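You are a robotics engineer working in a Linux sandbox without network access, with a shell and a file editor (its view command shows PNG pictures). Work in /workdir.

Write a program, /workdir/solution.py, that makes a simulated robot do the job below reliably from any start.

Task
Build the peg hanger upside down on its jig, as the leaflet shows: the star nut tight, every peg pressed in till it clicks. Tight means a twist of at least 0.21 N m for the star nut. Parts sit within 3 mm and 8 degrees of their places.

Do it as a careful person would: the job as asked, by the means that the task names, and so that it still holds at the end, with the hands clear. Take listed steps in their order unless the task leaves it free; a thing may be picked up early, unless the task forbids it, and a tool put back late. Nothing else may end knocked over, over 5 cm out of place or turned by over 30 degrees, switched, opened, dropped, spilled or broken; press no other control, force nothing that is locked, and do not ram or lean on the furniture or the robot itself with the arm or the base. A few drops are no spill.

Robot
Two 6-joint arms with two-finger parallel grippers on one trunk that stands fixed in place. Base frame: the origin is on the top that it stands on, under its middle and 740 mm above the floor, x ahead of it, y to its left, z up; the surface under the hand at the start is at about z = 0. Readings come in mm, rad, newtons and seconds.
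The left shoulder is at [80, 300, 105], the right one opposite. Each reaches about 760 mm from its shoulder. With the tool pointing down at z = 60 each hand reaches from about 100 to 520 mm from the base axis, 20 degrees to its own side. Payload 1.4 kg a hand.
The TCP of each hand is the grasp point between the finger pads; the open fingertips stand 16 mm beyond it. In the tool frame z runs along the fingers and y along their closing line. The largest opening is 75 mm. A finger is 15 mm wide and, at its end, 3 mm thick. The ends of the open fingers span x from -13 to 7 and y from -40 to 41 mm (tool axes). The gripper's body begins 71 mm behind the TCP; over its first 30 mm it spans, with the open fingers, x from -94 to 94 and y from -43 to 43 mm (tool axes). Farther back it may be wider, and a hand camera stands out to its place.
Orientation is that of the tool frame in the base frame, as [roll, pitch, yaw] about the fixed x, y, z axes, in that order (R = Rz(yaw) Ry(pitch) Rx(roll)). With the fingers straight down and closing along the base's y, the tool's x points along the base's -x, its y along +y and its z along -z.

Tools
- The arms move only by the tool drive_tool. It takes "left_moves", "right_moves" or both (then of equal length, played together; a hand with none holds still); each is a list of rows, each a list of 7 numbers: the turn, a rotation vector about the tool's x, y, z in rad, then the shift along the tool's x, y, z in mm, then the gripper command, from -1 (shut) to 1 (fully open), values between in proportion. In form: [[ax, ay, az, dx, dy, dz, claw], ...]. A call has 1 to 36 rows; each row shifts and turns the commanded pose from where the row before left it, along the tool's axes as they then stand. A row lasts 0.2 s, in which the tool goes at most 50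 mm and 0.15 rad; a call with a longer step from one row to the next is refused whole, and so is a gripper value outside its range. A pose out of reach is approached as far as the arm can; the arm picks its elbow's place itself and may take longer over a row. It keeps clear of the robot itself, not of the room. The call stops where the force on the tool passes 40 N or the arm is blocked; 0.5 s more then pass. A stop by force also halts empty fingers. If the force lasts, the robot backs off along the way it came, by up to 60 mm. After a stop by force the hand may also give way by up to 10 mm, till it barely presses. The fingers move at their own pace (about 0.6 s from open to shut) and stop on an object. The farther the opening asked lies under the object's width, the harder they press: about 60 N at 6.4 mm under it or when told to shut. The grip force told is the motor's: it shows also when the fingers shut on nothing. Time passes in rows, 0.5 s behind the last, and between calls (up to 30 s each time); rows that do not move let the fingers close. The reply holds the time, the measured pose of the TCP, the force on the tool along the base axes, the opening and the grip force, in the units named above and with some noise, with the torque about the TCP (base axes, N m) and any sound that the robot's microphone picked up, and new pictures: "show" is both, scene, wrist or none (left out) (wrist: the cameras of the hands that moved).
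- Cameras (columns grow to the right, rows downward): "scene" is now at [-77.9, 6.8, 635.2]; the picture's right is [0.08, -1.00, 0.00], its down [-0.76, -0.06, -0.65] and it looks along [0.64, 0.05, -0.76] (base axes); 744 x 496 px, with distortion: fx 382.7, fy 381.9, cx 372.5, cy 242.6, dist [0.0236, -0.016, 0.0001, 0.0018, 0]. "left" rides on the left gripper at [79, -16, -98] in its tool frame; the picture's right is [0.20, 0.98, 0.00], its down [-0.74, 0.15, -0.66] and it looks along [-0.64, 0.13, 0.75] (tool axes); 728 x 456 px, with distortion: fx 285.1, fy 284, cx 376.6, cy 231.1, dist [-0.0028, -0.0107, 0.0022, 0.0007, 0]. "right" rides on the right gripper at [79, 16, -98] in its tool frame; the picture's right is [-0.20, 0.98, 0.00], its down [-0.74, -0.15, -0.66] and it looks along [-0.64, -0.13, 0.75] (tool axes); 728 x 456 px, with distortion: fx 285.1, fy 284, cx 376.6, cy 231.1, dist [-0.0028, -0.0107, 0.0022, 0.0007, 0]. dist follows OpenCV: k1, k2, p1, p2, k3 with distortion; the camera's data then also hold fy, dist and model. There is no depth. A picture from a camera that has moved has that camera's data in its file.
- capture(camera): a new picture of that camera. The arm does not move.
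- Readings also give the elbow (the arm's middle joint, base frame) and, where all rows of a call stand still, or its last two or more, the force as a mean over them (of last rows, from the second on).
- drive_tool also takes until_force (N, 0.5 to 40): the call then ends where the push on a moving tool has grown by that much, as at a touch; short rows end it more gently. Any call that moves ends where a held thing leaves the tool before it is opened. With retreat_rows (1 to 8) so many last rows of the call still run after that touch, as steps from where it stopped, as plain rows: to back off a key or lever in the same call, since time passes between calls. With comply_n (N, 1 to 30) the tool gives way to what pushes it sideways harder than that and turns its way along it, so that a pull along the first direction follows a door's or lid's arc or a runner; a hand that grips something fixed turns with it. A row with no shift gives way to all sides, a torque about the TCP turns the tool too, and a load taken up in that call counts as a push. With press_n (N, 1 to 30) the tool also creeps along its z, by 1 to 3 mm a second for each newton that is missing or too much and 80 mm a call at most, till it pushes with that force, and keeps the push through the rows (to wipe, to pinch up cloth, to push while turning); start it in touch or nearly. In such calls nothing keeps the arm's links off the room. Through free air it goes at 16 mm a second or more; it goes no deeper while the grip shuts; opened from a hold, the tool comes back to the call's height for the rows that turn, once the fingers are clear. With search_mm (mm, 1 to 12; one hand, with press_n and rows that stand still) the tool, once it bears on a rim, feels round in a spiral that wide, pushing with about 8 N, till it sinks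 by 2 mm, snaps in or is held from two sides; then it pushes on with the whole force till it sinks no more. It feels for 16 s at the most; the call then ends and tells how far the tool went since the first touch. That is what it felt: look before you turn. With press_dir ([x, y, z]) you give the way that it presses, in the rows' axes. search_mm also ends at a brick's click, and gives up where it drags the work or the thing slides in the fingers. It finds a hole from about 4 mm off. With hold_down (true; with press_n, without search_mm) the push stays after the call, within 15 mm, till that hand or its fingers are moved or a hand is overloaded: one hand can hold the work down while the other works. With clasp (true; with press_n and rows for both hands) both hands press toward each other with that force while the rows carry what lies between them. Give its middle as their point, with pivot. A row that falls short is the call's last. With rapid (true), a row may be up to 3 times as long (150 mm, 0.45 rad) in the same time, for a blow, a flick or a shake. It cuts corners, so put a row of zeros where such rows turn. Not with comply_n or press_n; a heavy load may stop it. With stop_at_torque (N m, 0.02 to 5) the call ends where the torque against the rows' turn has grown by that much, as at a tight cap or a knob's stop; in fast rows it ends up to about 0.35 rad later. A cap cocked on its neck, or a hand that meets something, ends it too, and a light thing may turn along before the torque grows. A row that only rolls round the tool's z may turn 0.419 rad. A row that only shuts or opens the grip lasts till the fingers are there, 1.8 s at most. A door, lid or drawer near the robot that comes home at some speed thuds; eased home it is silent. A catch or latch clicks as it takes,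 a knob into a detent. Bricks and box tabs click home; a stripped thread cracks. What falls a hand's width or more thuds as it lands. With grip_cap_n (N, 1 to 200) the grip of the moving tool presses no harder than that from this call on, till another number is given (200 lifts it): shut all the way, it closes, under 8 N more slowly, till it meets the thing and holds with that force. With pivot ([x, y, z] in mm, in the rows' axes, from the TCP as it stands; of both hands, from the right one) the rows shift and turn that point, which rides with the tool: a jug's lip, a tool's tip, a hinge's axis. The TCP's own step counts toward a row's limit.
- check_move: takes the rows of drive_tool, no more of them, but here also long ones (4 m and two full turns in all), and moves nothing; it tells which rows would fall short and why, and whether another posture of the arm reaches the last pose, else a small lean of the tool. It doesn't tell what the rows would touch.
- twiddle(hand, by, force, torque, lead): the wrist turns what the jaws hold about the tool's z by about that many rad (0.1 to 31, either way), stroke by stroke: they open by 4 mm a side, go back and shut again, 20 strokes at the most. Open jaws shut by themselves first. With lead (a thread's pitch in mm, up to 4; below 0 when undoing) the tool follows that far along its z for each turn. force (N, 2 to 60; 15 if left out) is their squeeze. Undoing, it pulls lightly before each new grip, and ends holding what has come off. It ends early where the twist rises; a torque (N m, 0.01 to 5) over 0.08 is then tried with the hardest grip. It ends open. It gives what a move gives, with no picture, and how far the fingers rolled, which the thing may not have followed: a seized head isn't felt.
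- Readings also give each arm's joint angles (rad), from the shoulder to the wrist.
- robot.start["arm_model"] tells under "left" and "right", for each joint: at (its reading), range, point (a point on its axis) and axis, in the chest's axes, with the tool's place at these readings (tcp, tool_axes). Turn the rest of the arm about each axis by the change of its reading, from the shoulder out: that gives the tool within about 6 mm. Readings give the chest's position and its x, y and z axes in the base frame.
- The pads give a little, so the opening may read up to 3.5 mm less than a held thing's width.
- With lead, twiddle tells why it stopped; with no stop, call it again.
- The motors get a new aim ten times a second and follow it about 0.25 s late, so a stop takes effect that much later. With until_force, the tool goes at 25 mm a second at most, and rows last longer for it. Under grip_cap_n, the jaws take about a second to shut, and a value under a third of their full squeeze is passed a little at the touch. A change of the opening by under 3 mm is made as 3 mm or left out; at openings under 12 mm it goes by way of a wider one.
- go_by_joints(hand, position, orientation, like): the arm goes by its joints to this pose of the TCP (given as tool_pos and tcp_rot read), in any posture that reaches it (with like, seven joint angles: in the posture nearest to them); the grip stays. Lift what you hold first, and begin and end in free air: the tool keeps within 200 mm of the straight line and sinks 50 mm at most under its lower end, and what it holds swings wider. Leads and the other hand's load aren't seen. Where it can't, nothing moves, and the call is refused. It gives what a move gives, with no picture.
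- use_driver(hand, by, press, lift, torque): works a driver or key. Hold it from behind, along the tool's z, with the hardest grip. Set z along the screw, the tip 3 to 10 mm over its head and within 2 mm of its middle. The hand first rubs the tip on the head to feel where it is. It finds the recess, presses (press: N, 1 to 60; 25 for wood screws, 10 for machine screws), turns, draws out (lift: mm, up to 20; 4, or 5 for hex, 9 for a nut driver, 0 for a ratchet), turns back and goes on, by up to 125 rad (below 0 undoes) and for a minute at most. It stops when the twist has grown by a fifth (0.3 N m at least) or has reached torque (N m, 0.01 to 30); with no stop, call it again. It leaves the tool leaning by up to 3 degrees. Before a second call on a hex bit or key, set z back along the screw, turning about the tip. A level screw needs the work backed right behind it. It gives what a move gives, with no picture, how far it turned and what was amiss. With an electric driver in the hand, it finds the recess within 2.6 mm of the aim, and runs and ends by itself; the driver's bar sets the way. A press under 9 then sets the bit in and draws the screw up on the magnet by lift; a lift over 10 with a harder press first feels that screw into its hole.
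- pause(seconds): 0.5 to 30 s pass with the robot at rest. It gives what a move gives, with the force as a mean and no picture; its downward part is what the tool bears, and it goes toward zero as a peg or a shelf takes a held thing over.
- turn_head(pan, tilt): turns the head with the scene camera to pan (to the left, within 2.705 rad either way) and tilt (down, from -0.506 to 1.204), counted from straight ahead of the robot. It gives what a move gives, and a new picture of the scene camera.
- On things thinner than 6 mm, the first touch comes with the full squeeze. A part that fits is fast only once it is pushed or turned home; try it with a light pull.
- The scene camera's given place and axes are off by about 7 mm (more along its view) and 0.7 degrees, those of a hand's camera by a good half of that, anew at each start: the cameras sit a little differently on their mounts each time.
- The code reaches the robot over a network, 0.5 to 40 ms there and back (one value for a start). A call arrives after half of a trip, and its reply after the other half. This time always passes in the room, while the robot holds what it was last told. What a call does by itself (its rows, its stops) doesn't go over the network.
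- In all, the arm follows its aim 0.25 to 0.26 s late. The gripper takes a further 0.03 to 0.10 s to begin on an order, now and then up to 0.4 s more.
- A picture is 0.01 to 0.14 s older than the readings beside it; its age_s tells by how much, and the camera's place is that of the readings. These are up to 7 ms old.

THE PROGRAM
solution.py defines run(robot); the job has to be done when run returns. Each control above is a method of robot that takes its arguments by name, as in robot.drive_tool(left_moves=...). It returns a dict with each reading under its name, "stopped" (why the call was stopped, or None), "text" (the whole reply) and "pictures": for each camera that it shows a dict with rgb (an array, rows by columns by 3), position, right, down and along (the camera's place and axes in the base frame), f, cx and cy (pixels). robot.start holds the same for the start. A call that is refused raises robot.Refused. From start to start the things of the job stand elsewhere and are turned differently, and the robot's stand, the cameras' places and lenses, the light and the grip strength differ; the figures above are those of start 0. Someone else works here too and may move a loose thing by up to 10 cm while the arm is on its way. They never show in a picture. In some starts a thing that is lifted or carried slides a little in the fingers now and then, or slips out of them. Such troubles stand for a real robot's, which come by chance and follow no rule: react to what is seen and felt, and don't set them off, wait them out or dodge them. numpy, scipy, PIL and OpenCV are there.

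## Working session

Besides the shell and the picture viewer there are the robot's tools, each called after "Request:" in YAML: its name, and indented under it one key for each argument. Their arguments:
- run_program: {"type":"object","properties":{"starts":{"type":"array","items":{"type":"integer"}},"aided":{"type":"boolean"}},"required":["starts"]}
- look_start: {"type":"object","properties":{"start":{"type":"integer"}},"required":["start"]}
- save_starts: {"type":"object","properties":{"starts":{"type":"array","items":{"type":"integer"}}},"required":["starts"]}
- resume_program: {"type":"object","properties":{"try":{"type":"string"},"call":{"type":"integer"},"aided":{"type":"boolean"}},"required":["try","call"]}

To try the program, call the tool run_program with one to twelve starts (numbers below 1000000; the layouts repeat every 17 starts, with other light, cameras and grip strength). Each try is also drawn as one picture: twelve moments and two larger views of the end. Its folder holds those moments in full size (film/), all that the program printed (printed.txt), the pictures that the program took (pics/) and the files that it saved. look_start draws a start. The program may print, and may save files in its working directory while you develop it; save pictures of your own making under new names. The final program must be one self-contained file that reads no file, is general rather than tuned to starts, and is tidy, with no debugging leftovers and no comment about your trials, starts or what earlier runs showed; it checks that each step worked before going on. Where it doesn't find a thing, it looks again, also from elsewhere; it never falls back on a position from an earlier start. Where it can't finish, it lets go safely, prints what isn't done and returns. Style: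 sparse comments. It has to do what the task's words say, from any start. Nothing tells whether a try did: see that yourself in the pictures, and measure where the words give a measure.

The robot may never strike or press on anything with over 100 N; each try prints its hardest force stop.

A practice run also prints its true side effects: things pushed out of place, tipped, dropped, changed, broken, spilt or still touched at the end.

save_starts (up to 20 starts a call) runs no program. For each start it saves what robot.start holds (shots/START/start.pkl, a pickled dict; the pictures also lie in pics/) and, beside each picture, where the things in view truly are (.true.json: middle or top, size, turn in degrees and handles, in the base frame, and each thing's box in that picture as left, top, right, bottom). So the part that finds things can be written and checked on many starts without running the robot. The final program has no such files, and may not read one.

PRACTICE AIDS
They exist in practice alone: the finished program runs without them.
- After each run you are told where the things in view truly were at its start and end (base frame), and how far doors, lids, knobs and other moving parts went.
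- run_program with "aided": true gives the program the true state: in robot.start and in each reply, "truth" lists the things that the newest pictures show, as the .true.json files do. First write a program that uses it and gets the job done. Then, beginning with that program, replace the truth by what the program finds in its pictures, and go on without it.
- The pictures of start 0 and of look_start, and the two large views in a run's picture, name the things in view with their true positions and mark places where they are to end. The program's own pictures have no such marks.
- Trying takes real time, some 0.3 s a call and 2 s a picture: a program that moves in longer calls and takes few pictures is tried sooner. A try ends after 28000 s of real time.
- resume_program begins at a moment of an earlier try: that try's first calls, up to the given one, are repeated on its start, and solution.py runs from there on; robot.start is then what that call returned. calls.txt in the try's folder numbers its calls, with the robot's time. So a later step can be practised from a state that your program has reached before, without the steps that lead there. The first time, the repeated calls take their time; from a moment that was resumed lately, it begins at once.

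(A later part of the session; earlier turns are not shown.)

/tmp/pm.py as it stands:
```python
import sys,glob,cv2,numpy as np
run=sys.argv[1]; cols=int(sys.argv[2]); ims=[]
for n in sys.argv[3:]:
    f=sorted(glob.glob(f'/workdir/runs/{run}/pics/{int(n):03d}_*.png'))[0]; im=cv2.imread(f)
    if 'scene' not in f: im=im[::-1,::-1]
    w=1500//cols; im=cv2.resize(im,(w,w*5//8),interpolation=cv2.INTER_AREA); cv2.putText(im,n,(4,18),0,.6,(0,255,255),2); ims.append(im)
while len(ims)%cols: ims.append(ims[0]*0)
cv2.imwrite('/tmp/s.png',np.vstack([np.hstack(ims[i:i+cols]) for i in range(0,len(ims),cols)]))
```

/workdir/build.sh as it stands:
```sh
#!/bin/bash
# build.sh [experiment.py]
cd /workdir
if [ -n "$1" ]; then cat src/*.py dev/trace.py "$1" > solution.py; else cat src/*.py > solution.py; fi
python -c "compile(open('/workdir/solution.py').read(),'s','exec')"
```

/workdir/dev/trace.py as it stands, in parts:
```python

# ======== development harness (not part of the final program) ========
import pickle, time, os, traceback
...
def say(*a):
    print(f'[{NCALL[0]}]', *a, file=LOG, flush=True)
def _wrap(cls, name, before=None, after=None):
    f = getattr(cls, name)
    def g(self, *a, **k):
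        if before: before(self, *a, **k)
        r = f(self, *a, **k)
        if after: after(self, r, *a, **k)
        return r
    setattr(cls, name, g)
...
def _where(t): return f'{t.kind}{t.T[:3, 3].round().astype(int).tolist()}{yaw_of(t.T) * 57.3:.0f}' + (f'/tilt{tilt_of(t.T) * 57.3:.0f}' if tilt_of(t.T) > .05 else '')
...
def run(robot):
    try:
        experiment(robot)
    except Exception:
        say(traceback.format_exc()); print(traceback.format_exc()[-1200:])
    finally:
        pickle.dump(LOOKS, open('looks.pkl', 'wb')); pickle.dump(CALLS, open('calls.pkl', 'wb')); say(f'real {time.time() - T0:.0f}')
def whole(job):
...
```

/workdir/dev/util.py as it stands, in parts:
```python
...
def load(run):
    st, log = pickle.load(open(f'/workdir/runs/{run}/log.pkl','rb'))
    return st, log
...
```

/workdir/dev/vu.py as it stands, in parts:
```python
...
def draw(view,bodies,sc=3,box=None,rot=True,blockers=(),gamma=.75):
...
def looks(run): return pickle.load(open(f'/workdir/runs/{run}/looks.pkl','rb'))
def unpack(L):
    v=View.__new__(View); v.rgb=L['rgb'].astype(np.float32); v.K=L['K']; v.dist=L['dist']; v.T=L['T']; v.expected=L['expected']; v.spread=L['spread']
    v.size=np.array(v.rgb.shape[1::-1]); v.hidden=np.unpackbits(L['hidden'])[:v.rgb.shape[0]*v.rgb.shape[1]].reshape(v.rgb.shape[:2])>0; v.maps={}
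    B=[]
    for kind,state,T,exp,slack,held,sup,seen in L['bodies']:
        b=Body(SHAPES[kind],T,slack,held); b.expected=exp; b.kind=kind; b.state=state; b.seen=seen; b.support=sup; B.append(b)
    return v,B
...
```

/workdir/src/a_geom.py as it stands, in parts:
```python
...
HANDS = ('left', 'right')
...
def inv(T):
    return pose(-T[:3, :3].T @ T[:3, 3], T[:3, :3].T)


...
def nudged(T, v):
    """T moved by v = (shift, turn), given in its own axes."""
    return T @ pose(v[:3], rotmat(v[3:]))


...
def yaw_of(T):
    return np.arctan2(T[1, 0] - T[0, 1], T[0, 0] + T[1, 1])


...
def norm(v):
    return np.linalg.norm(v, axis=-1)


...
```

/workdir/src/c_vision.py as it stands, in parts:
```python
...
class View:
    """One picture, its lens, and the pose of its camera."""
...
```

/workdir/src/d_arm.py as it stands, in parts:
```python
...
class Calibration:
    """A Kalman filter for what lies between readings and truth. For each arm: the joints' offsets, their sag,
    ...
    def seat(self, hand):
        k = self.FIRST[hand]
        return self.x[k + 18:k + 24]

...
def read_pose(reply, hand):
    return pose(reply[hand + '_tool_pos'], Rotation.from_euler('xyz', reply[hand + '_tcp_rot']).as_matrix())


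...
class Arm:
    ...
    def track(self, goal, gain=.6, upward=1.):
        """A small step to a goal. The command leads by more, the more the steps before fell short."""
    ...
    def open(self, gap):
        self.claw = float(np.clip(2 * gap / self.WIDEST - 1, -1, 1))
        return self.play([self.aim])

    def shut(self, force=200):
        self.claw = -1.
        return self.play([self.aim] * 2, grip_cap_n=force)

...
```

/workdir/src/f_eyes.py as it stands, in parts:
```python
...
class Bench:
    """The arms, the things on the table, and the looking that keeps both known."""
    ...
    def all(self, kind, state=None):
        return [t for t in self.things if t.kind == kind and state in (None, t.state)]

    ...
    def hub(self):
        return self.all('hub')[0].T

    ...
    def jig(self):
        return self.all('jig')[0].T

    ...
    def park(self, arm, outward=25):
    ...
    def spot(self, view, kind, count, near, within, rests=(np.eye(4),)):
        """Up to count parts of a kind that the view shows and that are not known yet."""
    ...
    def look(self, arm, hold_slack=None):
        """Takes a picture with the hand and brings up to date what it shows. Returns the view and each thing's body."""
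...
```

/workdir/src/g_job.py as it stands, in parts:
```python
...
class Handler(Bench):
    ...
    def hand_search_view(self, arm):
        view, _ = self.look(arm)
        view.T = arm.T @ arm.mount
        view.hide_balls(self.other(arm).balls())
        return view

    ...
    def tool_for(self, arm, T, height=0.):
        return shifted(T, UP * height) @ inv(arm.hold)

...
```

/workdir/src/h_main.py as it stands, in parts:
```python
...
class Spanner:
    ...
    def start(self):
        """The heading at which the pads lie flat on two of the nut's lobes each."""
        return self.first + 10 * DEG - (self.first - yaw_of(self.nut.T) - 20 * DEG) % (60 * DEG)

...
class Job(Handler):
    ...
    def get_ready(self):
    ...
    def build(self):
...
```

View /tmp/s.png

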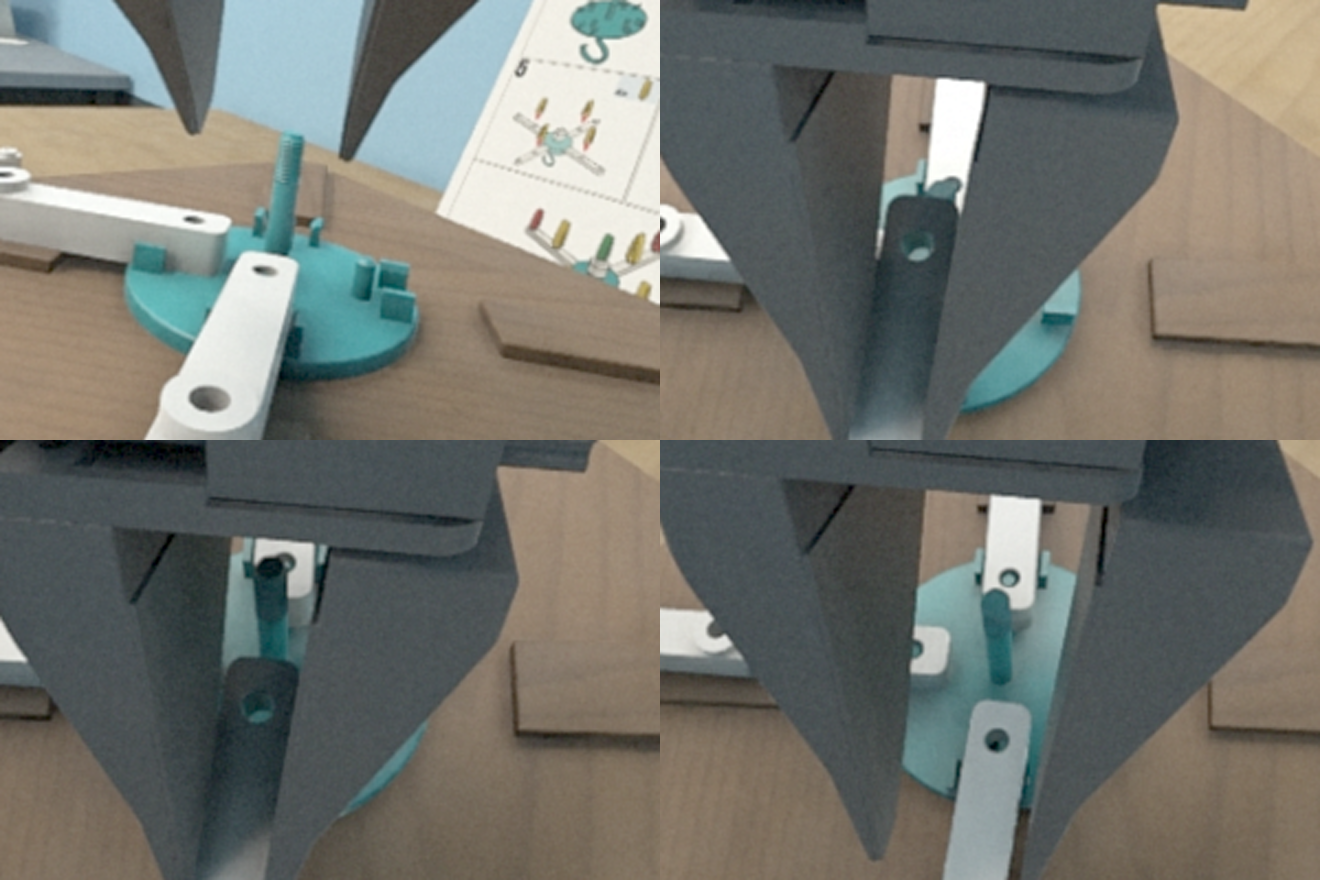

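```bash
cd /workdir && cat > solution.py <<'E'
def run(robot):
    s = robot.start
    print(s['left_tool_pos'], s['left_tcp_rot'], s['left_finger_gap'], s['left_force'], s['left_grasp_force'])
    print([t for t in s.get('truth', []) if 'arm' in str(t.get('name'))][:1])
    robot.capture(camera='left')
E
```

```text
(no output)
```

Request:
resume_program:
  try: "036_start152"
  call: 409
  aided: true

```text
start 152: the program ran to its end; ended at 489 s after 1 calls; force stops 0; side effects: hanger arm0 is still touched; picture: runs/038_start152/film.png
truly, at the start (base frame, mm): hanger arm middle [481.0, 301.0, 9.0], turned -68.0 degrees; hanger arm middle [542.0, 402.0, 9.0], turned -70.0 degrees; hanger arm middle [618.0, 433.0, 9.0], turned 140.0 degrees; hanger arm middle [687.0, 460.0, 9.0], turned -32.0 degrees; lock disc middle [739.0, 201.0, 9.0], turned -132.0 degrees; large yellow peg middle [186.0, 49.0, 43.0], turned -115.0 degrees; small red peg middle [208.0, 96.0, 34.0], turned -115.0 degrees; large yellow peg middle [255.0, 74.0, 43.0], turned -115.0 degrees; small red peg middle [164.0, 2.0, 34.0], turned -115.0 degrees; large yellow peg middle [302.0, 52.0, 43.0], turned -115.0 degrees; small red peg middle [233.0, 27.0, 34.0], turned -115.0 degrees; large yellow peg middle [258.0, -42.0, 43.0], turned -115.0 degrees; small red peg middle [280.0, 5.0, 34.0], turned -115.0 degrees; star nut middle [379.0, -105.0, 17.0], turned -131.0 degrees; green peg middle [211.0, -20.0, 39.0], turned -115.0 degrees; leaflet middle [579.0, -139.0, 133.0], turned -132.0 degrees
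truly, at the end (base frame, mm): hanger arm middle [399.0, 71.0, 108.0], turned -95.0 degrees; hanger arm middle [404.0, 252.0, 102.0], turned 90.0 degrees; hanger arm middle [314.0, 167.0, 102.0], turned 178.0 degrees; hanger arm middle [687.0, 460.0, 9.0], turned -32.0 degrees; lock disc middle [739.0, 201.0, 9.0], turned -132.0 degrees; large yellow peg middle [186.0, 49.0, 43.0], turned -115.0 degrees; small red peg middle [208.0, 96.0, 34.0], turned -115.0 degrees; large yellow peg middle [255.0, 74.0, 43.0], turned -115.0 degrees; small red peg middle [164.0, 2.0, 34.0], turned -115.0 degrees; large yellow peg middle [302.0, 52.0, 43.0], turned -115.0 degrees; small red peg middle [233.0, 27.0, 34.0], turned -115.0 degrees; large yellow peg middle [258.0, -42.0, 43.0], turned -115.0 degrees; small red peg middle [280.0, 5.0, 34.0], turned -115.0 degrees; star nut middle [379.0, -105.0, 17.0], turned -131.0 degrees; green peg middle [211.0, -20.0, 39.0], turned -115.0 degrees; hanger hub middle [403.0, 163.0, 72.0], turned -92.0 degrees
[398.0, 95.4, 130.6] [-3.054, -0.527, -1.731] 15.1 [-2.7, 0.1, 3.7] 55.3
[{'name': 'hanger arm', 'centre': [399.0, 71.0, 108.0], 'size': [146.0, 16.0, 18.0], 'yaw': -95.0, 'tilt': 5, 'foot_top_z': [93.0, 124.0]}]
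```

```bash
cd /workdir && ./build.sh && sed -n 1,75p src/c_vision.py; head -30 runs/036_start152/calls.txt | awk '{printf "%s:%s ", $1, $4}'; python -c "
import pickle; s=pickle.load(open('shots/0/start.pkl','rb')); print([k for k in s], [k for k in s['pictures']['left']])"
```

```text
# ---------------------------------------------------------------- pictures

def ramp(x, zero, one):
    return np.clip((x - zero) / (one - zero), 0, 1)


def colour_match(rgb, colour):
    """How well each colour (last axis, 0 to 255) fits a material, from 0 to 1."""
    hsv = cv2.cvtColor(np.asarray(rgb, np.float32).reshape(1, -1, 3), cv2.COLOR_RGB2HSV).reshape(rgb.shape)
    h, s, v = hsv[..., 0], hsv[..., 1], hsv[..., 2]

    def hue(middle, half, soft):
        return ramp(np.abs(wrap(h - middle, 360)), half + soft, half)
    if colour == 'teal':
        return hue(178, 12, 8) * ramp(s, .3, .5) * ramp(v, 12, 25)
    if colour == 'white':
        return ramp(s, .42, .28) * ramp(v, 45, 80)
    if colour == 'red':
        return hue(0, 12, 7) * ramp(s, .5, .62) * ramp(v, 25, 45)
    if colour == 'yellow':
        return hue(50, 8, 5) * ramp(s, .62, .75) * ramp(v, 30, 55)
    if colour == 'green':
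        return hue(125, 28, 15) * ramp(s, .25, .4) * ramp(v, 15, 30)
    if colour == 'wood':
        return hue(27, 13, 10) * ramp(s, .2, .35)
    return ramp(v, 130, 70) * ramp(s * v, 45, 25)


class View:
    """One picture, its lens, and the pose of its camera."""

    def __init__(self, picture):
        self.rgb = picture['rgb'].astype(np.float32)
        self.K = np.array([[picture['f'], 0, picture['cx']], [0, picture.get('fy', picture['f']), picture['cy']], [0, 0, 1]])
        self.dist = np.array(picture.get('dist', np.zeros(5)), float)
        axes = np.array([picture['right'], picture['down'], picture['along']]).T
        self.expect(pose(picture['position'], Rotation.from_matrix(axes).as_matrix()))
        self.size = np.array(self.rgb.shape[1::-1])
        self.hidden = np.zeros(self.rgb.shape[:2], bool)
        self.maps = {}

    def expect(self, T, spread=None):
        self.T, self.expected, self.spread = T, T, spread

    def colour(self, name):
        if name not in self.maps:
            self.maps[name] = colour_match(cv2.GaussianBlur(self.rgb, (0, 0), 0.7), name).astype(np.float32)
        return self.maps[name]

    def pixels(self, X):
        """Pixels of points given in the camera's axes."""
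        z = np.maximum(X[..., 2], 1.)
        x, y = X[..., 0] / z, X[..., 1] / z
        k1, k2, p1, p2, k3 = self.dist
        r2 = np.minimum(x * x + y * y, 3.)
        g = 1 + r2 * (k1 + r2 * (k2 + r2 * k3))
        u = x * g + 2 * p1 * x * y + p2 * (r2 + 2 * x * x)
        v = y * g + p1 * (r2 + 2 * y * y) + 2 * p2 * x * y
        return np.stack([u * self.K[0, 0] + self.K[0, 2], v * self.K[1, 1] + self.K[1, 2]], -1)

    def project(self, X):
        return self.pixels(apply(inv(self.T), X))

    def shows(self, uv, border=3):
        ok = np.all((uv > border) & (uv < self.size - 1 - border), -1)
        ij = np.clip(uv, 0, self.size - 1).round().astype(int)
        return ok & ~self.hidden[ij[..., 1], ij[..., 0]]

    def outline(self, hulls, grow=0):
        """The pixels that convex solids cover; their corners are given in the camera's axes."""
        mask = np.zeros(self.hidden.shape, np.uint8)
        for X in hulls:
            if X[:, 2].min() > 5:
1:drive_tool 2:drive_tool 3:turn_head 4:turn_head 5:turn_head 6:turn_head 7:turn_head 8:turn_head 9:drive_tool 10:drive_tool 11:turn_head 12:turn_head 13:turn_head 14:drive_tool 15:drive_tool 16:drive_tool 17:capture 18:drive_tool 19:capture 20:drive_tool 21:capture 22:drive_tool 23:drive_tool 24:drive_tool 25:capture 26:drive_tool 27:capture 28:drive_tool 29:capture 30:drive_tool ['stopped', 'text', 't', 'left_tool_pos', 'left_tcp_rot', 'left_force', 'left_moment', 'left_finger_gap', 'left_grasp_force', 'left_joint angles', 'left_elbow', 'right_tool_pos', 'right_tcp_rot', 'right_force', 'right_moment', 'right_finger_gap', 'right_grasp_force', 'right_joint angles', 'right_elbow', 'chest position', 'chest axes', 'head pan, tilt', 'pictures', 'arm_model'] ['position', 'right', 'down', 'along', 'f', 'cx', 'cy', 'fy',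 'dist', 'model', 'age_s', 'rgb']
```

Request:
save_starts:
  starts: [152]

```text
shots/152: start.pkl, pics/000_scene.true.json, pics/000_right.true.json, pics/000_left.true.json
```

```bash
cd /workdir && cat > dev/replay.py <<'E'
# replay.py run feel_in-outcomes   : replays a run's pictures through its own solution.py
import sys,os,glob,json,pickle
RUN=sys.argv[1]; OUT=list(sys.argv[2]); os.makedirs('/workdir/runs/replay',exist_ok=True); os.chdir('/workdir/runs/replay')
exec(open(f'/workdir/runs/{RUN}/solution.py').read().split('# ======== development')[0]); exec(open('/workdir/dev/trace.py').read())
class End(BaseException): pass
class Replay:
    class Refused(Exception): pass
    def __init__(s):
        s.start=pickle.load(open(f'/workdir/shots/{RUN.split("start")[1]}/start.pkl','rb')); s.r=dict(s.start); s.T={h:read_pose(s.r,h) for h in HANDS}; s.A=dict(s.T)
        s.seat={h:inv(s.T[h])@View(s.start['pictures'][h]).T for h in HANDS}
        s.files=sorted([f for f in glob.glob(f'/workdir/runs/{RUN}/pics/*.png') if '/000_' not in f],key=lambda f:int(f.split('/')[-1].split('_')[0])); s.width=15
    def reply(s,**k):
        s.r=dict(s.r,text='',stopped=None,**k)
        for h in HANDS: s.r[h+'_tool_pos']=s.T[h][:3,3].tolist(); s.r[h+'_tcp_rot']=Rotation.from_matrix(s.T[h][:3,:3]).as_euler('xyz').tolist()
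        return s.r
    def drive_tool(s,**k):
        for h in HANDS:
            for row in k.get(h+'_moves',()):
                s.T[h]=s.A[h]=nudged(s.A[h],np.r_[row[3:6],row[:3]])
                s.r[h+'_finger_gap']=s.width if row[6]<=-1 and 'grip_cap_n' in k else s.r[h+'_finger_gap'] if row[6]<=-1 else (row[6]+1)/2*75
        return s.reply()
    def pause(s,**k): return s.reply()
    def go_by_joints(s,**k): return s.reply()
    def turn_head(s,**k): return s.capture('scene')
    def capture(s,camera):
        if not s.files: raise End('no more')
        f=s.files.pop(0)
        if camera not in f: raise End(f'wanted {camera}, have {f}')
        p=json.load(open(f[:-3]+'json')); p['rgb']=cv2.imread(f)[...,::-1]; d=''
        if camera in HANDS:
            T=View(p).T@inv(s.seat[camera]); d=round(norm((T-s.T[camera])[:3,3])); s.T[camera]=T
        say('PIC',f.split('/')[-1],d)
        return s.reply(pictures={camera:p})
def _feel(s,arm,T):
    ok=OUT.pop(0)=='1'; arm.track(s.tool_for(arm,T,0 if ok else 12)); return 0 if ok else 12
Job.feel_in=_feel
def _state(s,r,arm,*a,**k):
    k=Calibration.FIRST[arm.hand]; x=s.calibration.x
    say('   CAL',arm.hand[0],x[k:k+6]*57.3,x[k+18:k+24]*[1,1,1,57,57,57],'jig',s.jig[:2,3],round(yaw_of(s.jig)*57.3,1),'hub',s.hub[:2,3],round(yaw_of(s.hub)*57.3,1))
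_wrap(Bench,'look',after=_state)
job=Job(Replay())
try: job.build()
except End as e: print(e)
pickle.dump(LOOKS,open('looks.pkl','wb'))
E
time python dev/replay.py 036_start152 1011 | uniq; grep -v "track miss\|settle" runs/replay/trace.txt | cut -c1-210 | head -120
```

```text
wanted scene, have /workdir/runs/036_start152/pics/020_right.png
[2] PIC 004_scene.png 
[3] PIC 005_scene.png 
[4] PIC 006_scene.png 
[5] PIC 007_scene.png 
[6] PIC 008_scene.png 
[7] PIC 009_scene.png 
[10] PIC 013_scene.png 
[11] PIC 014_scene.png 
[12] PIC 015_scene.png 
real	0m15.201s
user	0m13.524s
sys	0m3.702s
```

```bash
cd /workdir && python /tmp/pm.py 036_start152 5 4 5 13 15 30 39 44 47 48 55 60 64 70 73 78 89 92 96 101 104 109 114 117 121 125 130 133 140 143 146
```

```text
(no output)
```

View /tmp/s.png

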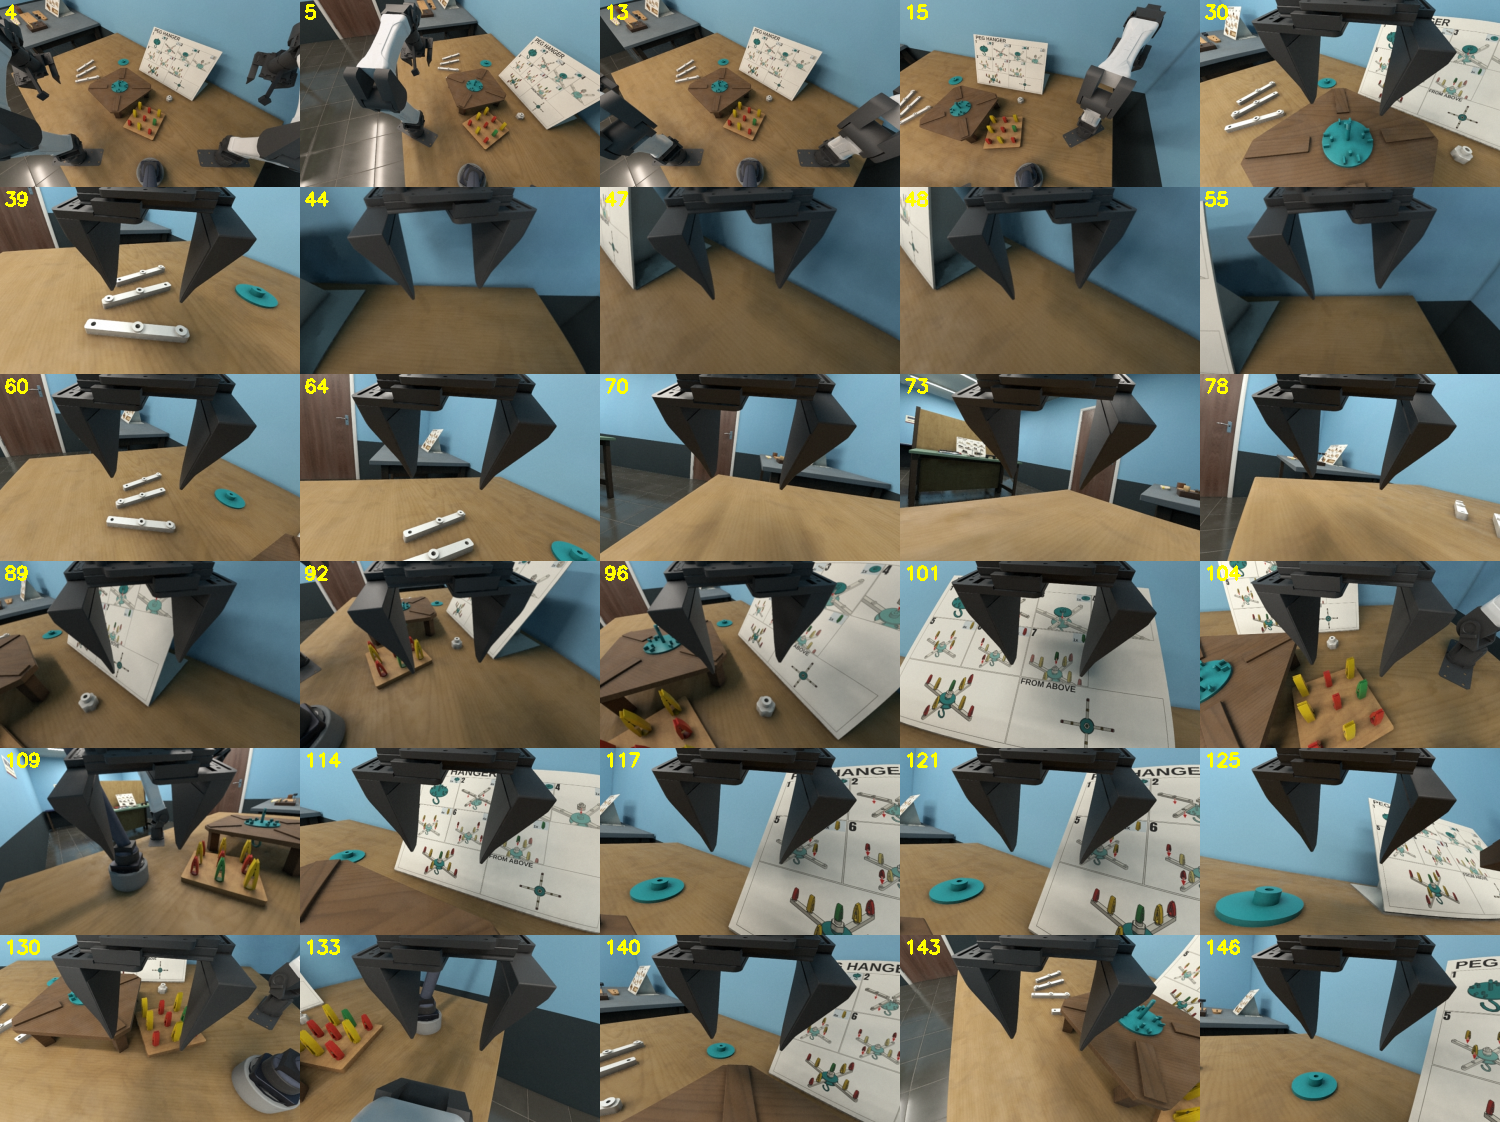

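```bash
cd /workdir && python - <<'E'
s=open('dev/replay.py').read()
s=s.replace("try: job.build()\n","try:\n    if len(sys.argv)>3: exec(open(sys.argv[3]).read())\n    job.build()\n")
open('dev/replay.py','w').write(s)
open('/tmp/pre.py','w').write('''
R=job.link.robot
_ov=Bench.overviews
Bench.overviews=lambda s,p: itertools.islice(_ov(s,p),9)
job.get_ready()
L=job.arms[0]
def jump(arm):
    arm.aim=arm.wanted=arm.reading; R.A[arm.hand]=R.T[arm.hand]
while '/160_' not in R.files[0]:
    if 'scene' in R.files[0]: R.files.pop(0); continue
    arm=job.arms['right' in R.files[0]]; job.look(arm); jump(arm)
job.park(job.arms[1])
v=job.hand_search_view(L); jump(L)
part=job.all('bar','lost')[0]
f=job.spot(v,'bar',1,L.T[:3,3],400)[0]; part.T,part.level,part.state=f.T,0.,'loose'
job.look(L); jump(L)
for b in job.all('bar'): b.checked=True
say(*[_where(b) for b in job.all('bar')])
''')
E
time python dev/replay.py 036_start152 1011 /tmp/pre.py | uniq; grep -v "track miss\|settle\|scene" runs/replay/trace.txt | sed 's/^\[[0-9]*\] *//' | awk '/^PIC/{printf "%s %s | ", substr($2,1,5), $3; next} {print}' | cut -c1-190 | awk '!/^CAL/ || NR>62' | head -120
```

```text
Trying again: the hanger arm is not where it was
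Trying again: the hanger arm does not go down on its seat
Trying again: no hand can get at the hanger arm
survey hub[407, 161, 0]-0 jig[407, 161, 0]-0 leaflet[512, -78, 0]-43 stand[235, 28, 0]64 yellow[259, -41, 15]64 yellow[189, 51, 15]64 yellow[305, 52, 15]64 yellow[258, 75, 15]64 red[166, 5, 
020_r 3 | 022_r 3 | 025_r 2 | calibrated right [ 0.3 -0.3  0.4 -2.8 -1.4  1.6] [ 3.5 -0.5  0.4 -0.4  0.3 -0.2] hub [414.7 161.2] 0.2
030_l 0 | 033_l 2 | 035_l 1 | calibrated left [ 1.5  1.4 -0.8  3.0  1.5  1.8] [-0.3  2.3  4.3 -0.0  0.4  0.2] hub [400.8 171.5] 1.8
039_l 291 | look#0 l cam [-2.6  1.8 -1.3  0.0 -0.2 -0.3] ba:0.88/300 ba:0.86/154 ba:0.85/227 di:0.87/90
044_r 141 | look#1 r cam [0.0 0.0 0.0 0.0 0.0 0.0] 
047_r 36 | look#2 r cam [0.0 0.0 0.0 0.0 0.0 0.0] 
048_r 0 | look#3 r cam [0.0 0.0 0.0 0.0 0.0 0.0] 
055_r 109 | look#4 r cam [0.0 0.0 0.0 0.0 0.0 0.0] 
060_l 103 | look#5 l cam [-1.6  0.0 -1.0  0.1 -0.2 -0.2] ji:0.80/17 ba:0.86/208 ba:0.84/134 ba:0.84/171 di:0.80/78
064_l 119 | look#6 l cam [-0.0 -1.5 -0.1  0.4  0.0 -0.0] ba:0.85/186 ba:0.89/132 di:0.78/66
070_l 305 | look#7 l cam [0.0 0.0 0.0 0.0 0.0 0.0] 
073_l 26 | look#8 l cam [0.0 0.0 0.0 0.0 0.0 0.0] 
074_l 1 | look#9 l cam [0.0 0.0 0.0 0.0 0.0 0.0] 
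078_l 54 | look#10 l cam [-1.3  1.8  1.1 -0.3 -0.1 -0.1] ba:0.66/51 ba:0.39/30
079_l 0 | look#11 l cam [-0.1 -0.2  0.0 -0.0 -0.0 -0.1] ba:0.66/51
089_r 193 | look#12 r cam [ 0.5  2.0  0.1 -0.4  0.1  0.3] ji:0.67/46 st:0.88/9 nu:0.71/114
092_r 186 | look#13 r cam [ 0.1  0.5 -0.2 -0.3  0.0  0.1] ji:0.66/71 st:0.81/52 ye:0.76/82 ye:0.70/55 re:0.66/47 re:0.46/16 re:0.47/26 gr:0.78/20 nu:0.79/64
096_r 217 | look#14 r cam [ 0.5 -0.1  0.4  0.0  0.2 -0.0] hu:0.71/152 ji:0.68/136 st:0.83/16 ye:0.75/76 ye:0.74/88 re:0.77/73 nu:0.68/125
101_l 845 | look#15 l cam [0.0 0.0 0.0 0.0 0.0 0.0] 
104_l 296 | look#16 l cam [ 4.2 -0.1  1.8  0.3  0.3  0.3] hu:0.76/104 ji:0.72/122 st:0.51/84 ye:0.82/76 ye:0.82/38 ye:0.91/31 ye:0.76/68 re:0.76/60 re:0.88/42 re:0.79/48 re:0.68/10 gr:0.81/7
109_r 274 | look#17 r cam [-0.3 -0.3 -0.6 -0.1 -0.4 -0.0] ji:0.62/113 st:0.80/62 ye:0.79/89 ye:0.65/61 ye:0.80/54 ye:0.00/48 re:0.75/58 re:0.73/46 re:0.40/33 re:0.66/18 gr:0.74/68
114_l 268 | look#18 l cam [ 0.9 -0.3  0.1  0.0  0.0  0.3] ji:0.74/71 di:0.83/56
117_l 167 | look#19 l cam [ 0.2 -1.3 -0.3  0.3  0.1  0.0] di:0.85/120
121_l 2 | look#20 l cam [-0.1  0.2 -0.1 -0.0 -0.0 -0.0] di:0.86/120
122_l 0 | look#21 l cam [-0.0  0.1 -0.1  0.0  0.0 -0.0] di:0.86/124
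125_l 108 | look#22 l cam [-0.1 -1.0 -0.6  0.2  0.1 -0.1] di:0.86/192
126_l 0 | look#23 l cam [ 0.1  0.0 -0.0  0.0  0.0  0.0] ji:0.43/9 di:0.86/186
130_l 522 | look#24 l cam [0.2 0.3 0.4 0.1 0.3 0.2] hu:0.66/39 ji:0.72/150 st:0.70/65 ye:0.72/70 ye:0.68/64 ye:0.79/50 ye:0.66/82 re:0.63/56 re:0.79/61 re:0.80/55 gr:0.50/31
133_l 170 | look#25 l cam [-0.1 -1.1 -0.0  0.7 -0.1 -0.1] st:0.64/66 ye:0.65/75 ye:0.70/64 re:0.66/56 re:0.80/54 re:0.59/62 gr:0.68/43
140_l 559 | look#26 l cam [ 0.0  0.2  0.2 -0.1 -0.2  0.2] ji:0.74/64 ba:0.81/49 ba:0.86/81 ba:0.87/49 di:0.80/100
143_l 345 | look#27 l cam [-1.0  0.3 -1.1 -0.5 -0.5 -0.3] hu:0.75/165 ji:0.71/167 ye:0.86/14 ye:0.77/40
146_l 445 | look#28 l cam [ 0.4 -1.1 -0.3  0.2  0.1  0.1] di:0.80/146
150_l 197 | look#29 l cam [-0.6 -0.4 -0.5  0.1 -0.1 -0.1] ji:0.77/74 ba:0.87/204 ba:0.86/91 ba:0.85/171 di:0.80/30
CAL l [ 2.0 -0.0  1.1  3.0  1.3  1.9] [-0.2  1.9  4.4 -0.2  0.4  0.2] jig [395.1 177.1] 2.4 hub [395.2 177.1] 2.4
153_l 67 | look#30 l cam [ 1.4  0.7 -0.4 -0.2 -0.0 -0.1] hu:0.69/153 ji:0.80/118 ba:0.86/173 ba:0.89/39 ba:0.83/96 di:0.78/70
CAL l [2.0 0.0 1.0 3.0 1.3 1.9] [-0.1  1.9  4.4 -0.2  0.4  0.2] jig [395.2 177.0] 2.4 hub [395.5 176.7] 2.2
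156_l 28 | look#31 l cam [-0.0  0.9 -0.1 -0.1  0.0 -0.2] hu:0.92/17 ji:0.76/143 ba:0.82/116 ba:0.82/129 di:0.79/86
CAL l [ 2.0 -0.0  1.0  3.0  1.3  1.9] [-0.2  1.9  4.4 -0.2  0.4  0.2] jig [395.3 176.9] 2.4 hub [395.5 176.7] 2.2
157_l 0 | look#32 l cam [-0.0  0.1 -0.1  0.0  0.0 -0.0] hu:0.92/17 ji:0.76/143 ba:0.82/116 ba:0.83/130 di:0.80/86
CAL l [ 2.0 -0.0  1.0  3.0  1.3  1.9] [-0.2  1.9  4.4 -0.2  0.4  0.2] jig [395.2 176.9] 2.4 hub [395.5 176.7] 2.2
160_l 48 | look#33 l cam [-0.2  0.3 -0.0 -0.2 -0.1  0.0] hu:0.72/304 ji:0.74/130 ba:0.86/198 ba:0.85/130 ba:0.84/170 di:0.76/64
CAL l [ 2.1 -0.0  1.0  3.0  1.3  1.9] [-0.2  1.9  4.4 -0.2  0.4  0.2] jig [395.2 177.0] 2.4 hub [395.4 176.7] 2.3
161_l 0 | look#34 l cam [ 0.0  0.0 -0.0 -0.0 -0.0  0.0] hu:0.72/304 ji:0.75/130 ba:0.86/198 ba:0.85/130 ba:0.84/170 di:0.76/65 ba:0.86/147
CAL l [ 2.1 -0.0  1.0  3.0  1.3  1.9] [-0.2  1.9  4.4 -0.2  0.4  0.2] jig [395.2 177.0] 2.4 hub [395.4 176.7] 2.4
bar[501, 479, 0]-68 bar[614, 516, 0]-30 bar[648, 418, 0]142 bar[442, 375, 0]-66
left bar[501, | 165_l 3 | look#35 l cam [-0.7 -1.3 -1.2  0.1 -0.2 -0.2] hu:0.74/175 ji:0.58/93 ba:0.84/199 ba:0.85/166 ba:0.79/193 di:0.80/10 ba:0.87/175
CAL l [2.1 0.0 1.0 3.0 1.2 1.8] [-0.2  1.9  4.4 -0.2  0.4  0.2] jig [395.4 176.9] 2.3 hub [395.9 176.3] 1.9
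167_l 1 | look#36 l cam [ 0.3  0.3 -0.4 -0.2  0.2  0.1] hu:0.73/152 ji:0.55/54 ba:0.00/199 ba:0.86/175 ba:0.81/207 ba:0.88/171
CAL l [2.1 0.0 1.0 3.0 1.2 1.8] [-0.3  1.9  4.4 -0.2  0.4  0.2] jig [395.5 176.9] 2.3 hub [395.2 176.3] 1.6
TROUBLE the hanger arm is not where it was
SEEK bar[504, 478, 0]-68 
170_l 6 | look#37 l cam [-0.0 -0.5 -0.2  0.2 -0.1  0.1] ba:0.85/139 ba:0.83/174 di:0.80/83
CAL l [2.1 0.1 1.0 3.0 1.2 1.8] [-0.2  1.9  4.4 -0.2  0.4  0.2] jig [395.5 176.9] 2.3 hub [395.2 176.3] 1.6
173_l 1 | look#38 l cam [ 0.1 -0.9  0.8  0.2 -0.0 -0.1] ji:0.44/14 ba:0.88/305 ba:0.86/96 ba:0.83/161 di:0.84/39 ba:0.85/161
CAL l [2.1 0.1 1.0 3.0 1.2 1.8] [-0.2  1.9  4.4 -0.2  0.4  0.2] jig [395.6 176.9] 2.3 hub [395.3 176.3] 1.6
. inspect True bar[489, 422, 0]-69
seek ends None bar[489, 422, 0]-69
left bar[489, | 177_l 5 | look#39 l cam [ 0.0 -1.2 -0.8 -0.0 -0.1 -0.1] hu:0.76/141 ji:0.63/81 ba:0.88/171 ba:0.87/176 ba:0.85/235 ba:0.88/176
CAL l [2.1 0.1 0.9 3.1 1.2 1.8] [-0.3  1.8  4.4 -0.2  0.4  0.2] jig [395.6 176.8] 2.3 hub [395.3 177.0] 1.9
179_l 2 | look#40 l cam [ 0.0  1.7  0.4 -0.3  0.3  0.1] ji:0.62/44 ba:0.88/225 ba:0.88/194 ba:0.88/261 ba:0.89/170
CAL l [2.1 0.1 0.9 3.1 1.2 1.8] [-0.3  1.8  4.4 -0.2  0.4  0.2] jig [395.6 176.9] 2.3 hub [395.3 177.0] 1.9
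. shut 15 0.0
186_l 2 | look#41 l cam [ 0.4 -0.5  0.8 -0.1  0.1 -0.1] hu:0.63/11 ji:0.70/51 ba:0.86/190 ba:0.87/256 ba:0.88/196 ba*:0.87/105
hold moved (tool axes) [-0.0  0.7 -1.3] [-2.0  0.1 -0.2] part at [ 95.8 243.1  43.7] [  1.6  -1.2 -71.2]
CAL l [2.1 0.1 0.9 3.1 1.2 1.8] [-0.3  1.8  4.4 -0.2  0.4  0.2] jig [395.6 176.8] 2.3 hub [395.3 177.0] 1.9
188_l 2 | look#42 l cam [-1.0  0.2 -1.8  0.1 -0.4 -0.4] hu:0.78/196 ji:0.79/137 re:0.71/24 ba:0.83/128 di:0.39/18 ba*:0.83/93
hold moved (tool axes) [-0.0 -0.2 -0.3] [0.3 0.2 0.0] part at [  1.0  26.9 138.3] [-0.5 -0.2 89.3]
CAL l [2.1 0.1 0.9 3.1 1.2 1.8] [-0.2  1.7  4.4 -0.2  0.4  0.2] jig [395.5 176.9] 2.3 hub [395.5 177.0] 2.3
194_l 0 | look#43 l cam [-0.6 -0.2 -1.0  0.1 -0.1 -0.0] hu:0.72/246 ji:0.77/122 ba:0.82/136 ba*:0.85/106
hold moved (tool axes) [ 0.1 -0.3 -0.3] [1.2 0.1 0.1] part at [  1.1  26.5 109.7] [-1.5 -1.0 90.0]
CAL l [2.1 0.2 0.8 3.1 1.2 1.9] [-0.2  1.6  4.4 -0.3  0.4  0.2] jig [395.5 176.9] 2.3 hub [395.5 176.8] 2.4
204_l 1 | look#44 l cam [-0.2  0.4 -0.7 -0.0 -0.1 -0.1] hu:0.71/211 ji:0.77/168 re:0.87/34 ba:0.84/195 ba:0.83/127 di:0.87/20
CAL l [2.1 0.2 0.8 3.1 1.2 1.9] [-0.2  1.6  4.4 -0.3  0.4  0.2] jig [395.5 176.9] 2.3 hub [395.7 176.6] 2.2
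seated bar [-0.6 -0.5 -0.3  0.3 -0.1 -0.0]
left bar[650, | 208_l 4 | look#45 l cam [-0.4 -1.0 -0.0  0.1  0.0 -0.2] ba:0.85/168 ba:0.86/86 di:0.83/78
CAL l [2.1 0.2 0.8 3.1 1.2 1.9] [-0.2  1.6  4.4 -0.3  0.4  0.2] jig [395.5 176.9] 2.3 hub [395.7 176.6] 2.2
210_l 3 | look#46 l cam [ 0.2 -1.4  0.1  0.0  0.0 -0.2] ba:0.86/243 ba:0.86/158 di:0.78/77
CAL l [2.1 0.2 0.8 3.1 1.2 1.9] [-0.2  1.6  4.4 -0.3  0.4  0.2] jig [395.5 176.9] 2.3 hub [395.7 176.7] 2.2
. shut 15 0.0
218_l 7 | look#47 l cam [ 0.1 -0.1 -0.0 -0.0 -0.0 -0.0] ba:0.83/210 di:0.79/78 ba*:0.38/192
hold moved (tool axes) [ 2.1 -0.3  0.6] [ 0.1  1.0 -0.5] part at [263.9 226.7  38.6] [  0.2   0.3 139.9]
CAL l [2.1 0.2 0.8 3.1 1.2 1.9] [-0.2  1.6  4.4 -0.3  0.4  0.2] jig [395.5 176.9] 2.3 hub [395.7 176.7] 2.2
220_l 5 | look#48 l cam [ 0.3 -0.2  1.2 -0.1 -0.1  0.3] hu:0.73/160 ji:0.74/125 ba:0.83/128 ba*:0.38/196
hold moved (tool axes) [ 1.9 -0.4  0.6] [ 0.3  0.9 -0.2] part at [-22.2   0.2 139.5] [  -1.7    1.3 -180.0]
CAL l [2.1 0.2 0.7 3.2 1.2 1.8] [-0.2  1.5  4.5 -0.3  0.4  0.2] jig [395.4 177.0] 2.3 hub [395.4 176.4] 2.1
226_l 4 | look#49 l cam [-1.2  0.0  0.9 -0.2 -0.3  0.0] hu:0.74/137 ji:0.71/125 ba:0.72/182 ba*:0.45/200
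hold moved (tool axes) [ 1.0 -0.0  1.5] [ 0.4  0.5 -0.4] part at [-22.8  -0.5 110.6] [   0.5    0.3 -179.3]
CAL l [2.1 0.2 0.7 3.2 1.2 1.8] [-0.2  1.4  4.6 -0.3  0.4  0.2] jig [395.4 177.1] 2.3 hub [395.5 176.7] 1.5
TROUBLE the hanger arm does not go down on its seat
366_l 3 | look#50 l cam [ 0.4 -0.2  0.6 -0.1  0.1  0.0] hu:0.71/150 ji:0.73/132 ba:0.82/126 ba*:0.44/194
hold moved (tool axes) [ 1.9 -0.3 -0.1] [-0.4  1.2  0.2] part at [-23.7  -0.7 138.0] [  -0.8    0.4 -179.9]
CAL l [2.1 0.2 0.7 3.2 1.2 1.8] [-0.2  1.4  4.6 -0.3  0.4  0.2] jig [395.3 177.1] 2.3 hub [394.9 176.9] 1.3
371_l 4 | look#51 l cam [-0.8 -0.1  0.1  0.0 -0.2 -0.0] hu:0.74/139 ji:0.68/138 ba:0.73/189 ba*:0.46/202
hold moved (tool axes) [1.0 0.2 2.2] [ 0.2  0.6 -0.4] part at [-23.6  -1.7 111.0] [  -0.1    0.2 -179.2]
CAL l [2.1 0.2 0.7 3.2 1.2 1.8] [-0.2  1.3  4.7 -0.3  0.4  0.2] jig [395.3 177.2] 2.3 hub [395.0 177.2] 0.3
382_l 5 | look#52 l cam [ 0.3 -0.1  0.1 -0.2  0.1  0.1] hu:0.71/236 ji:0.72/149 ba:0.85/218 ba:0.83/146
CAL l [2.1 0.2 0.8 3.2 1.2 1.8] [-0.2  1.3  4.6 -0.3  0.4  0.2] jig [395.3 177.2] 2.3 hub [394.8 177.1] 0.1
seated bar [-0.7 -0.2 -0.6  0.1 -0.1 -0.3]
left bar[441, | 386_l 2 | look#53 l cam [-1.0  0.2 -2.9  0.6 -0.2 -0.1] hu:0.73/46 ji:0.80/67 ba:0.86/307 ba:0.66/69 ba:0.87/169
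CAL l [2.1 0.2 0.7 3.2 1.2 1.8] [-0.2  1.3  4.6 -0.3  0.4  0.2] jig [395.2 177.2] 2.3 hub [394.6 177.9] 0.4
388_l 3 | look#54 l cam [-0.2 -0.4 -0.9  0.1 -0.3  0.1] ji:0.71/55 ba:0.85/185 ba:0.45/11 ba:0.89/225
CAL l [2.1 0.2 0.7 3.2 1.2 1.8] [-0.2  1.3  4.6 -0.3  0.4  0.3] jig [395.2 177.1] 2.3 hub [394.6 177.9] 0.4
. shut 15 0.0
395_l 6 | look#55 l cam [-1.2  0.0  0.4  0.0 -0.1 -0.1] ji:0.72/62 ba:0.85/199 ba*:0.88/126
hold moved (tool axes) [-0.6 -0.0 -0.7] [0.1 0.3 0.1] part at [ 46.4 196.6  39.9] [ -0.8   0.5 -66.9]
CAL l [2.1 0.2 0.7 3.2 1.2 1.9] [-0.2  1.3  4.6 -0.3  0.4  0.3] jig [395.2 177.0] 2.3 hub [394.7 177.8] 0.4
397_l 4 | look#56 l cam [-0.8  0.5  0.5 -0.3 -0.1 -0.3] hu:0.00/79 ji:0.70/199 st:0.83/33 ye:0.78/78 ye:0.81/45 ye:0.83/69 re:0.81/56 re:0.81/62 re:0.82/54 re:0.74/62 gr:0.83/62 ba:0.00/53 b
hold moved (tool axes) [-0.8  1.0  0.5] [ 0.7 -5.7 -1.1] part at [ -2.4 -25.3 134.7] [  4.7   5.2 -91.2]
CAL l [2.1 0.2 0.7 3.2 1.2 1.9] [-0.2  1.3  4.6 -0.3  0.4  0.3] jig [395.2 177.0] 2.3 hub [394.7 177.8] 0.4
402_l 3 | look#57 l cam [-0.0  0.4 -1.6 -0.1 -0.2 -0.1] hu:0.00/82 ji:0.71/189 st:0.82/36 ye:0.82/24 ye:0.74/84 ye:0.84/42 ye:0.85/68 re:0.83/62 re:0.80/64 re:0.82/61 re:0.72/67 gr:0.85/68 b
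hold moved (tool axes) [-0.5  0.0 -0.2] [ 0.3 -1.9  0.4] part at [ -1.1 -27.8 109.1] [  1.9   0.9 -92.8]
CAL l [2.1 0.2 0.6 3.2 1.2 1.9] [-0.2  1.2  4.6 -0.4  0.4  0.3] jig [395.2 177.1] 2.3 hub [394.6 177.8] 0.4
448_l 9 | look#58 l cam [-0.9  0.1  0.4 -0.0 -0.1 -0.2] hu:0.00/116 ji:0.60/212 st:0.81/40 ye:0.85/50 ye:0.77/72 ye:0.78/38 ye:0.77/76 re:0.79/56 re:0.84/58 re:0.80/60 re:0.77/60 gr:0.85/65 
CAL l [2.1 0.2 0.6 3.2 1.2 1.9] [-0.1  1.2  4.6 -0.4  0.3  0.3] jig [395.2 177.1] 2.3 hub [394.6 177.8] 0.4
seated bar [ 0.8  2.3  1.3 -0.0 -0.1 -2.6]
MAKE_WAY bar[622, 512, 0]-30 
DRAG bar[622, 512, 0]-30 
drag ends False bar[622, 512, 0]-30
TROUBLE no hand can get at the hanger arm
MAKE_WAY bar[622, 512, 0]-30 
real	0m35.318s
user	0m35.234s
sys	0m3.728s
```

```bash
cd /workdir && grep "look#5[678]" runs/replay/trace.txt | sed 's/ye:[^ ]* //g; s/re:[^ ]* //g' | cut -c1-200; cat > /tmp/t.py <<'E'
exec(open('/workdir/dev/vu.py').read())
L=looks('replay'); ims=[]
for i,box in ((47,(100,200,440,456)),(49,(100,200,440,456)),(56,(240,60,480,456)),(57,(240,60,480,456)),(58,(240,60,480,456))):
    v,B=unpack(L[i]); im=draw(v,B,2); ims.append(im[2*box[1]:2*box[3],2*box[0]:2*box[2]])
a=np.hstack(ims[:2]); b=np.hstack(ims[2:]); a=cv2.copyMakeBorder(a,0,0,0,b.shape[1]-a.shape[1],0)
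cv2.imwrite('/tmp/s.png',np.vstack([a,b]))
E
python /tmp/t.py
```

```text
[145] look#56 l cam [-0.8  0.5  0.5 -0.3 -0.1 -0.3] hu:0.00/79 ji:0.70/199 st:0.83/33 gr:0.83/62 ba:0.00/53 ba:0.83/142 di:0.85/30 ba*:0.74/138
[150] look#57 l cam [-0.0  0.4 -1.6 -0.1 -0.2 -0.1] hu:0.00/82 ji:0.71/189 st:0.82/36 gr:0.85/68 ba:0.44/39 ba:0.83/147 di:0.85/14 ba*:0.77/139
[154] look#58 l cam [-0.9  0.1  0.4 -0.0 -0.1 -0.2] hu:0.00/116 ji:0.60/212 st:0.81/40 gr:0.85/65 ba:0.00/118 ba:0.80/135 di:0.84/28 ba:0.63/236
```

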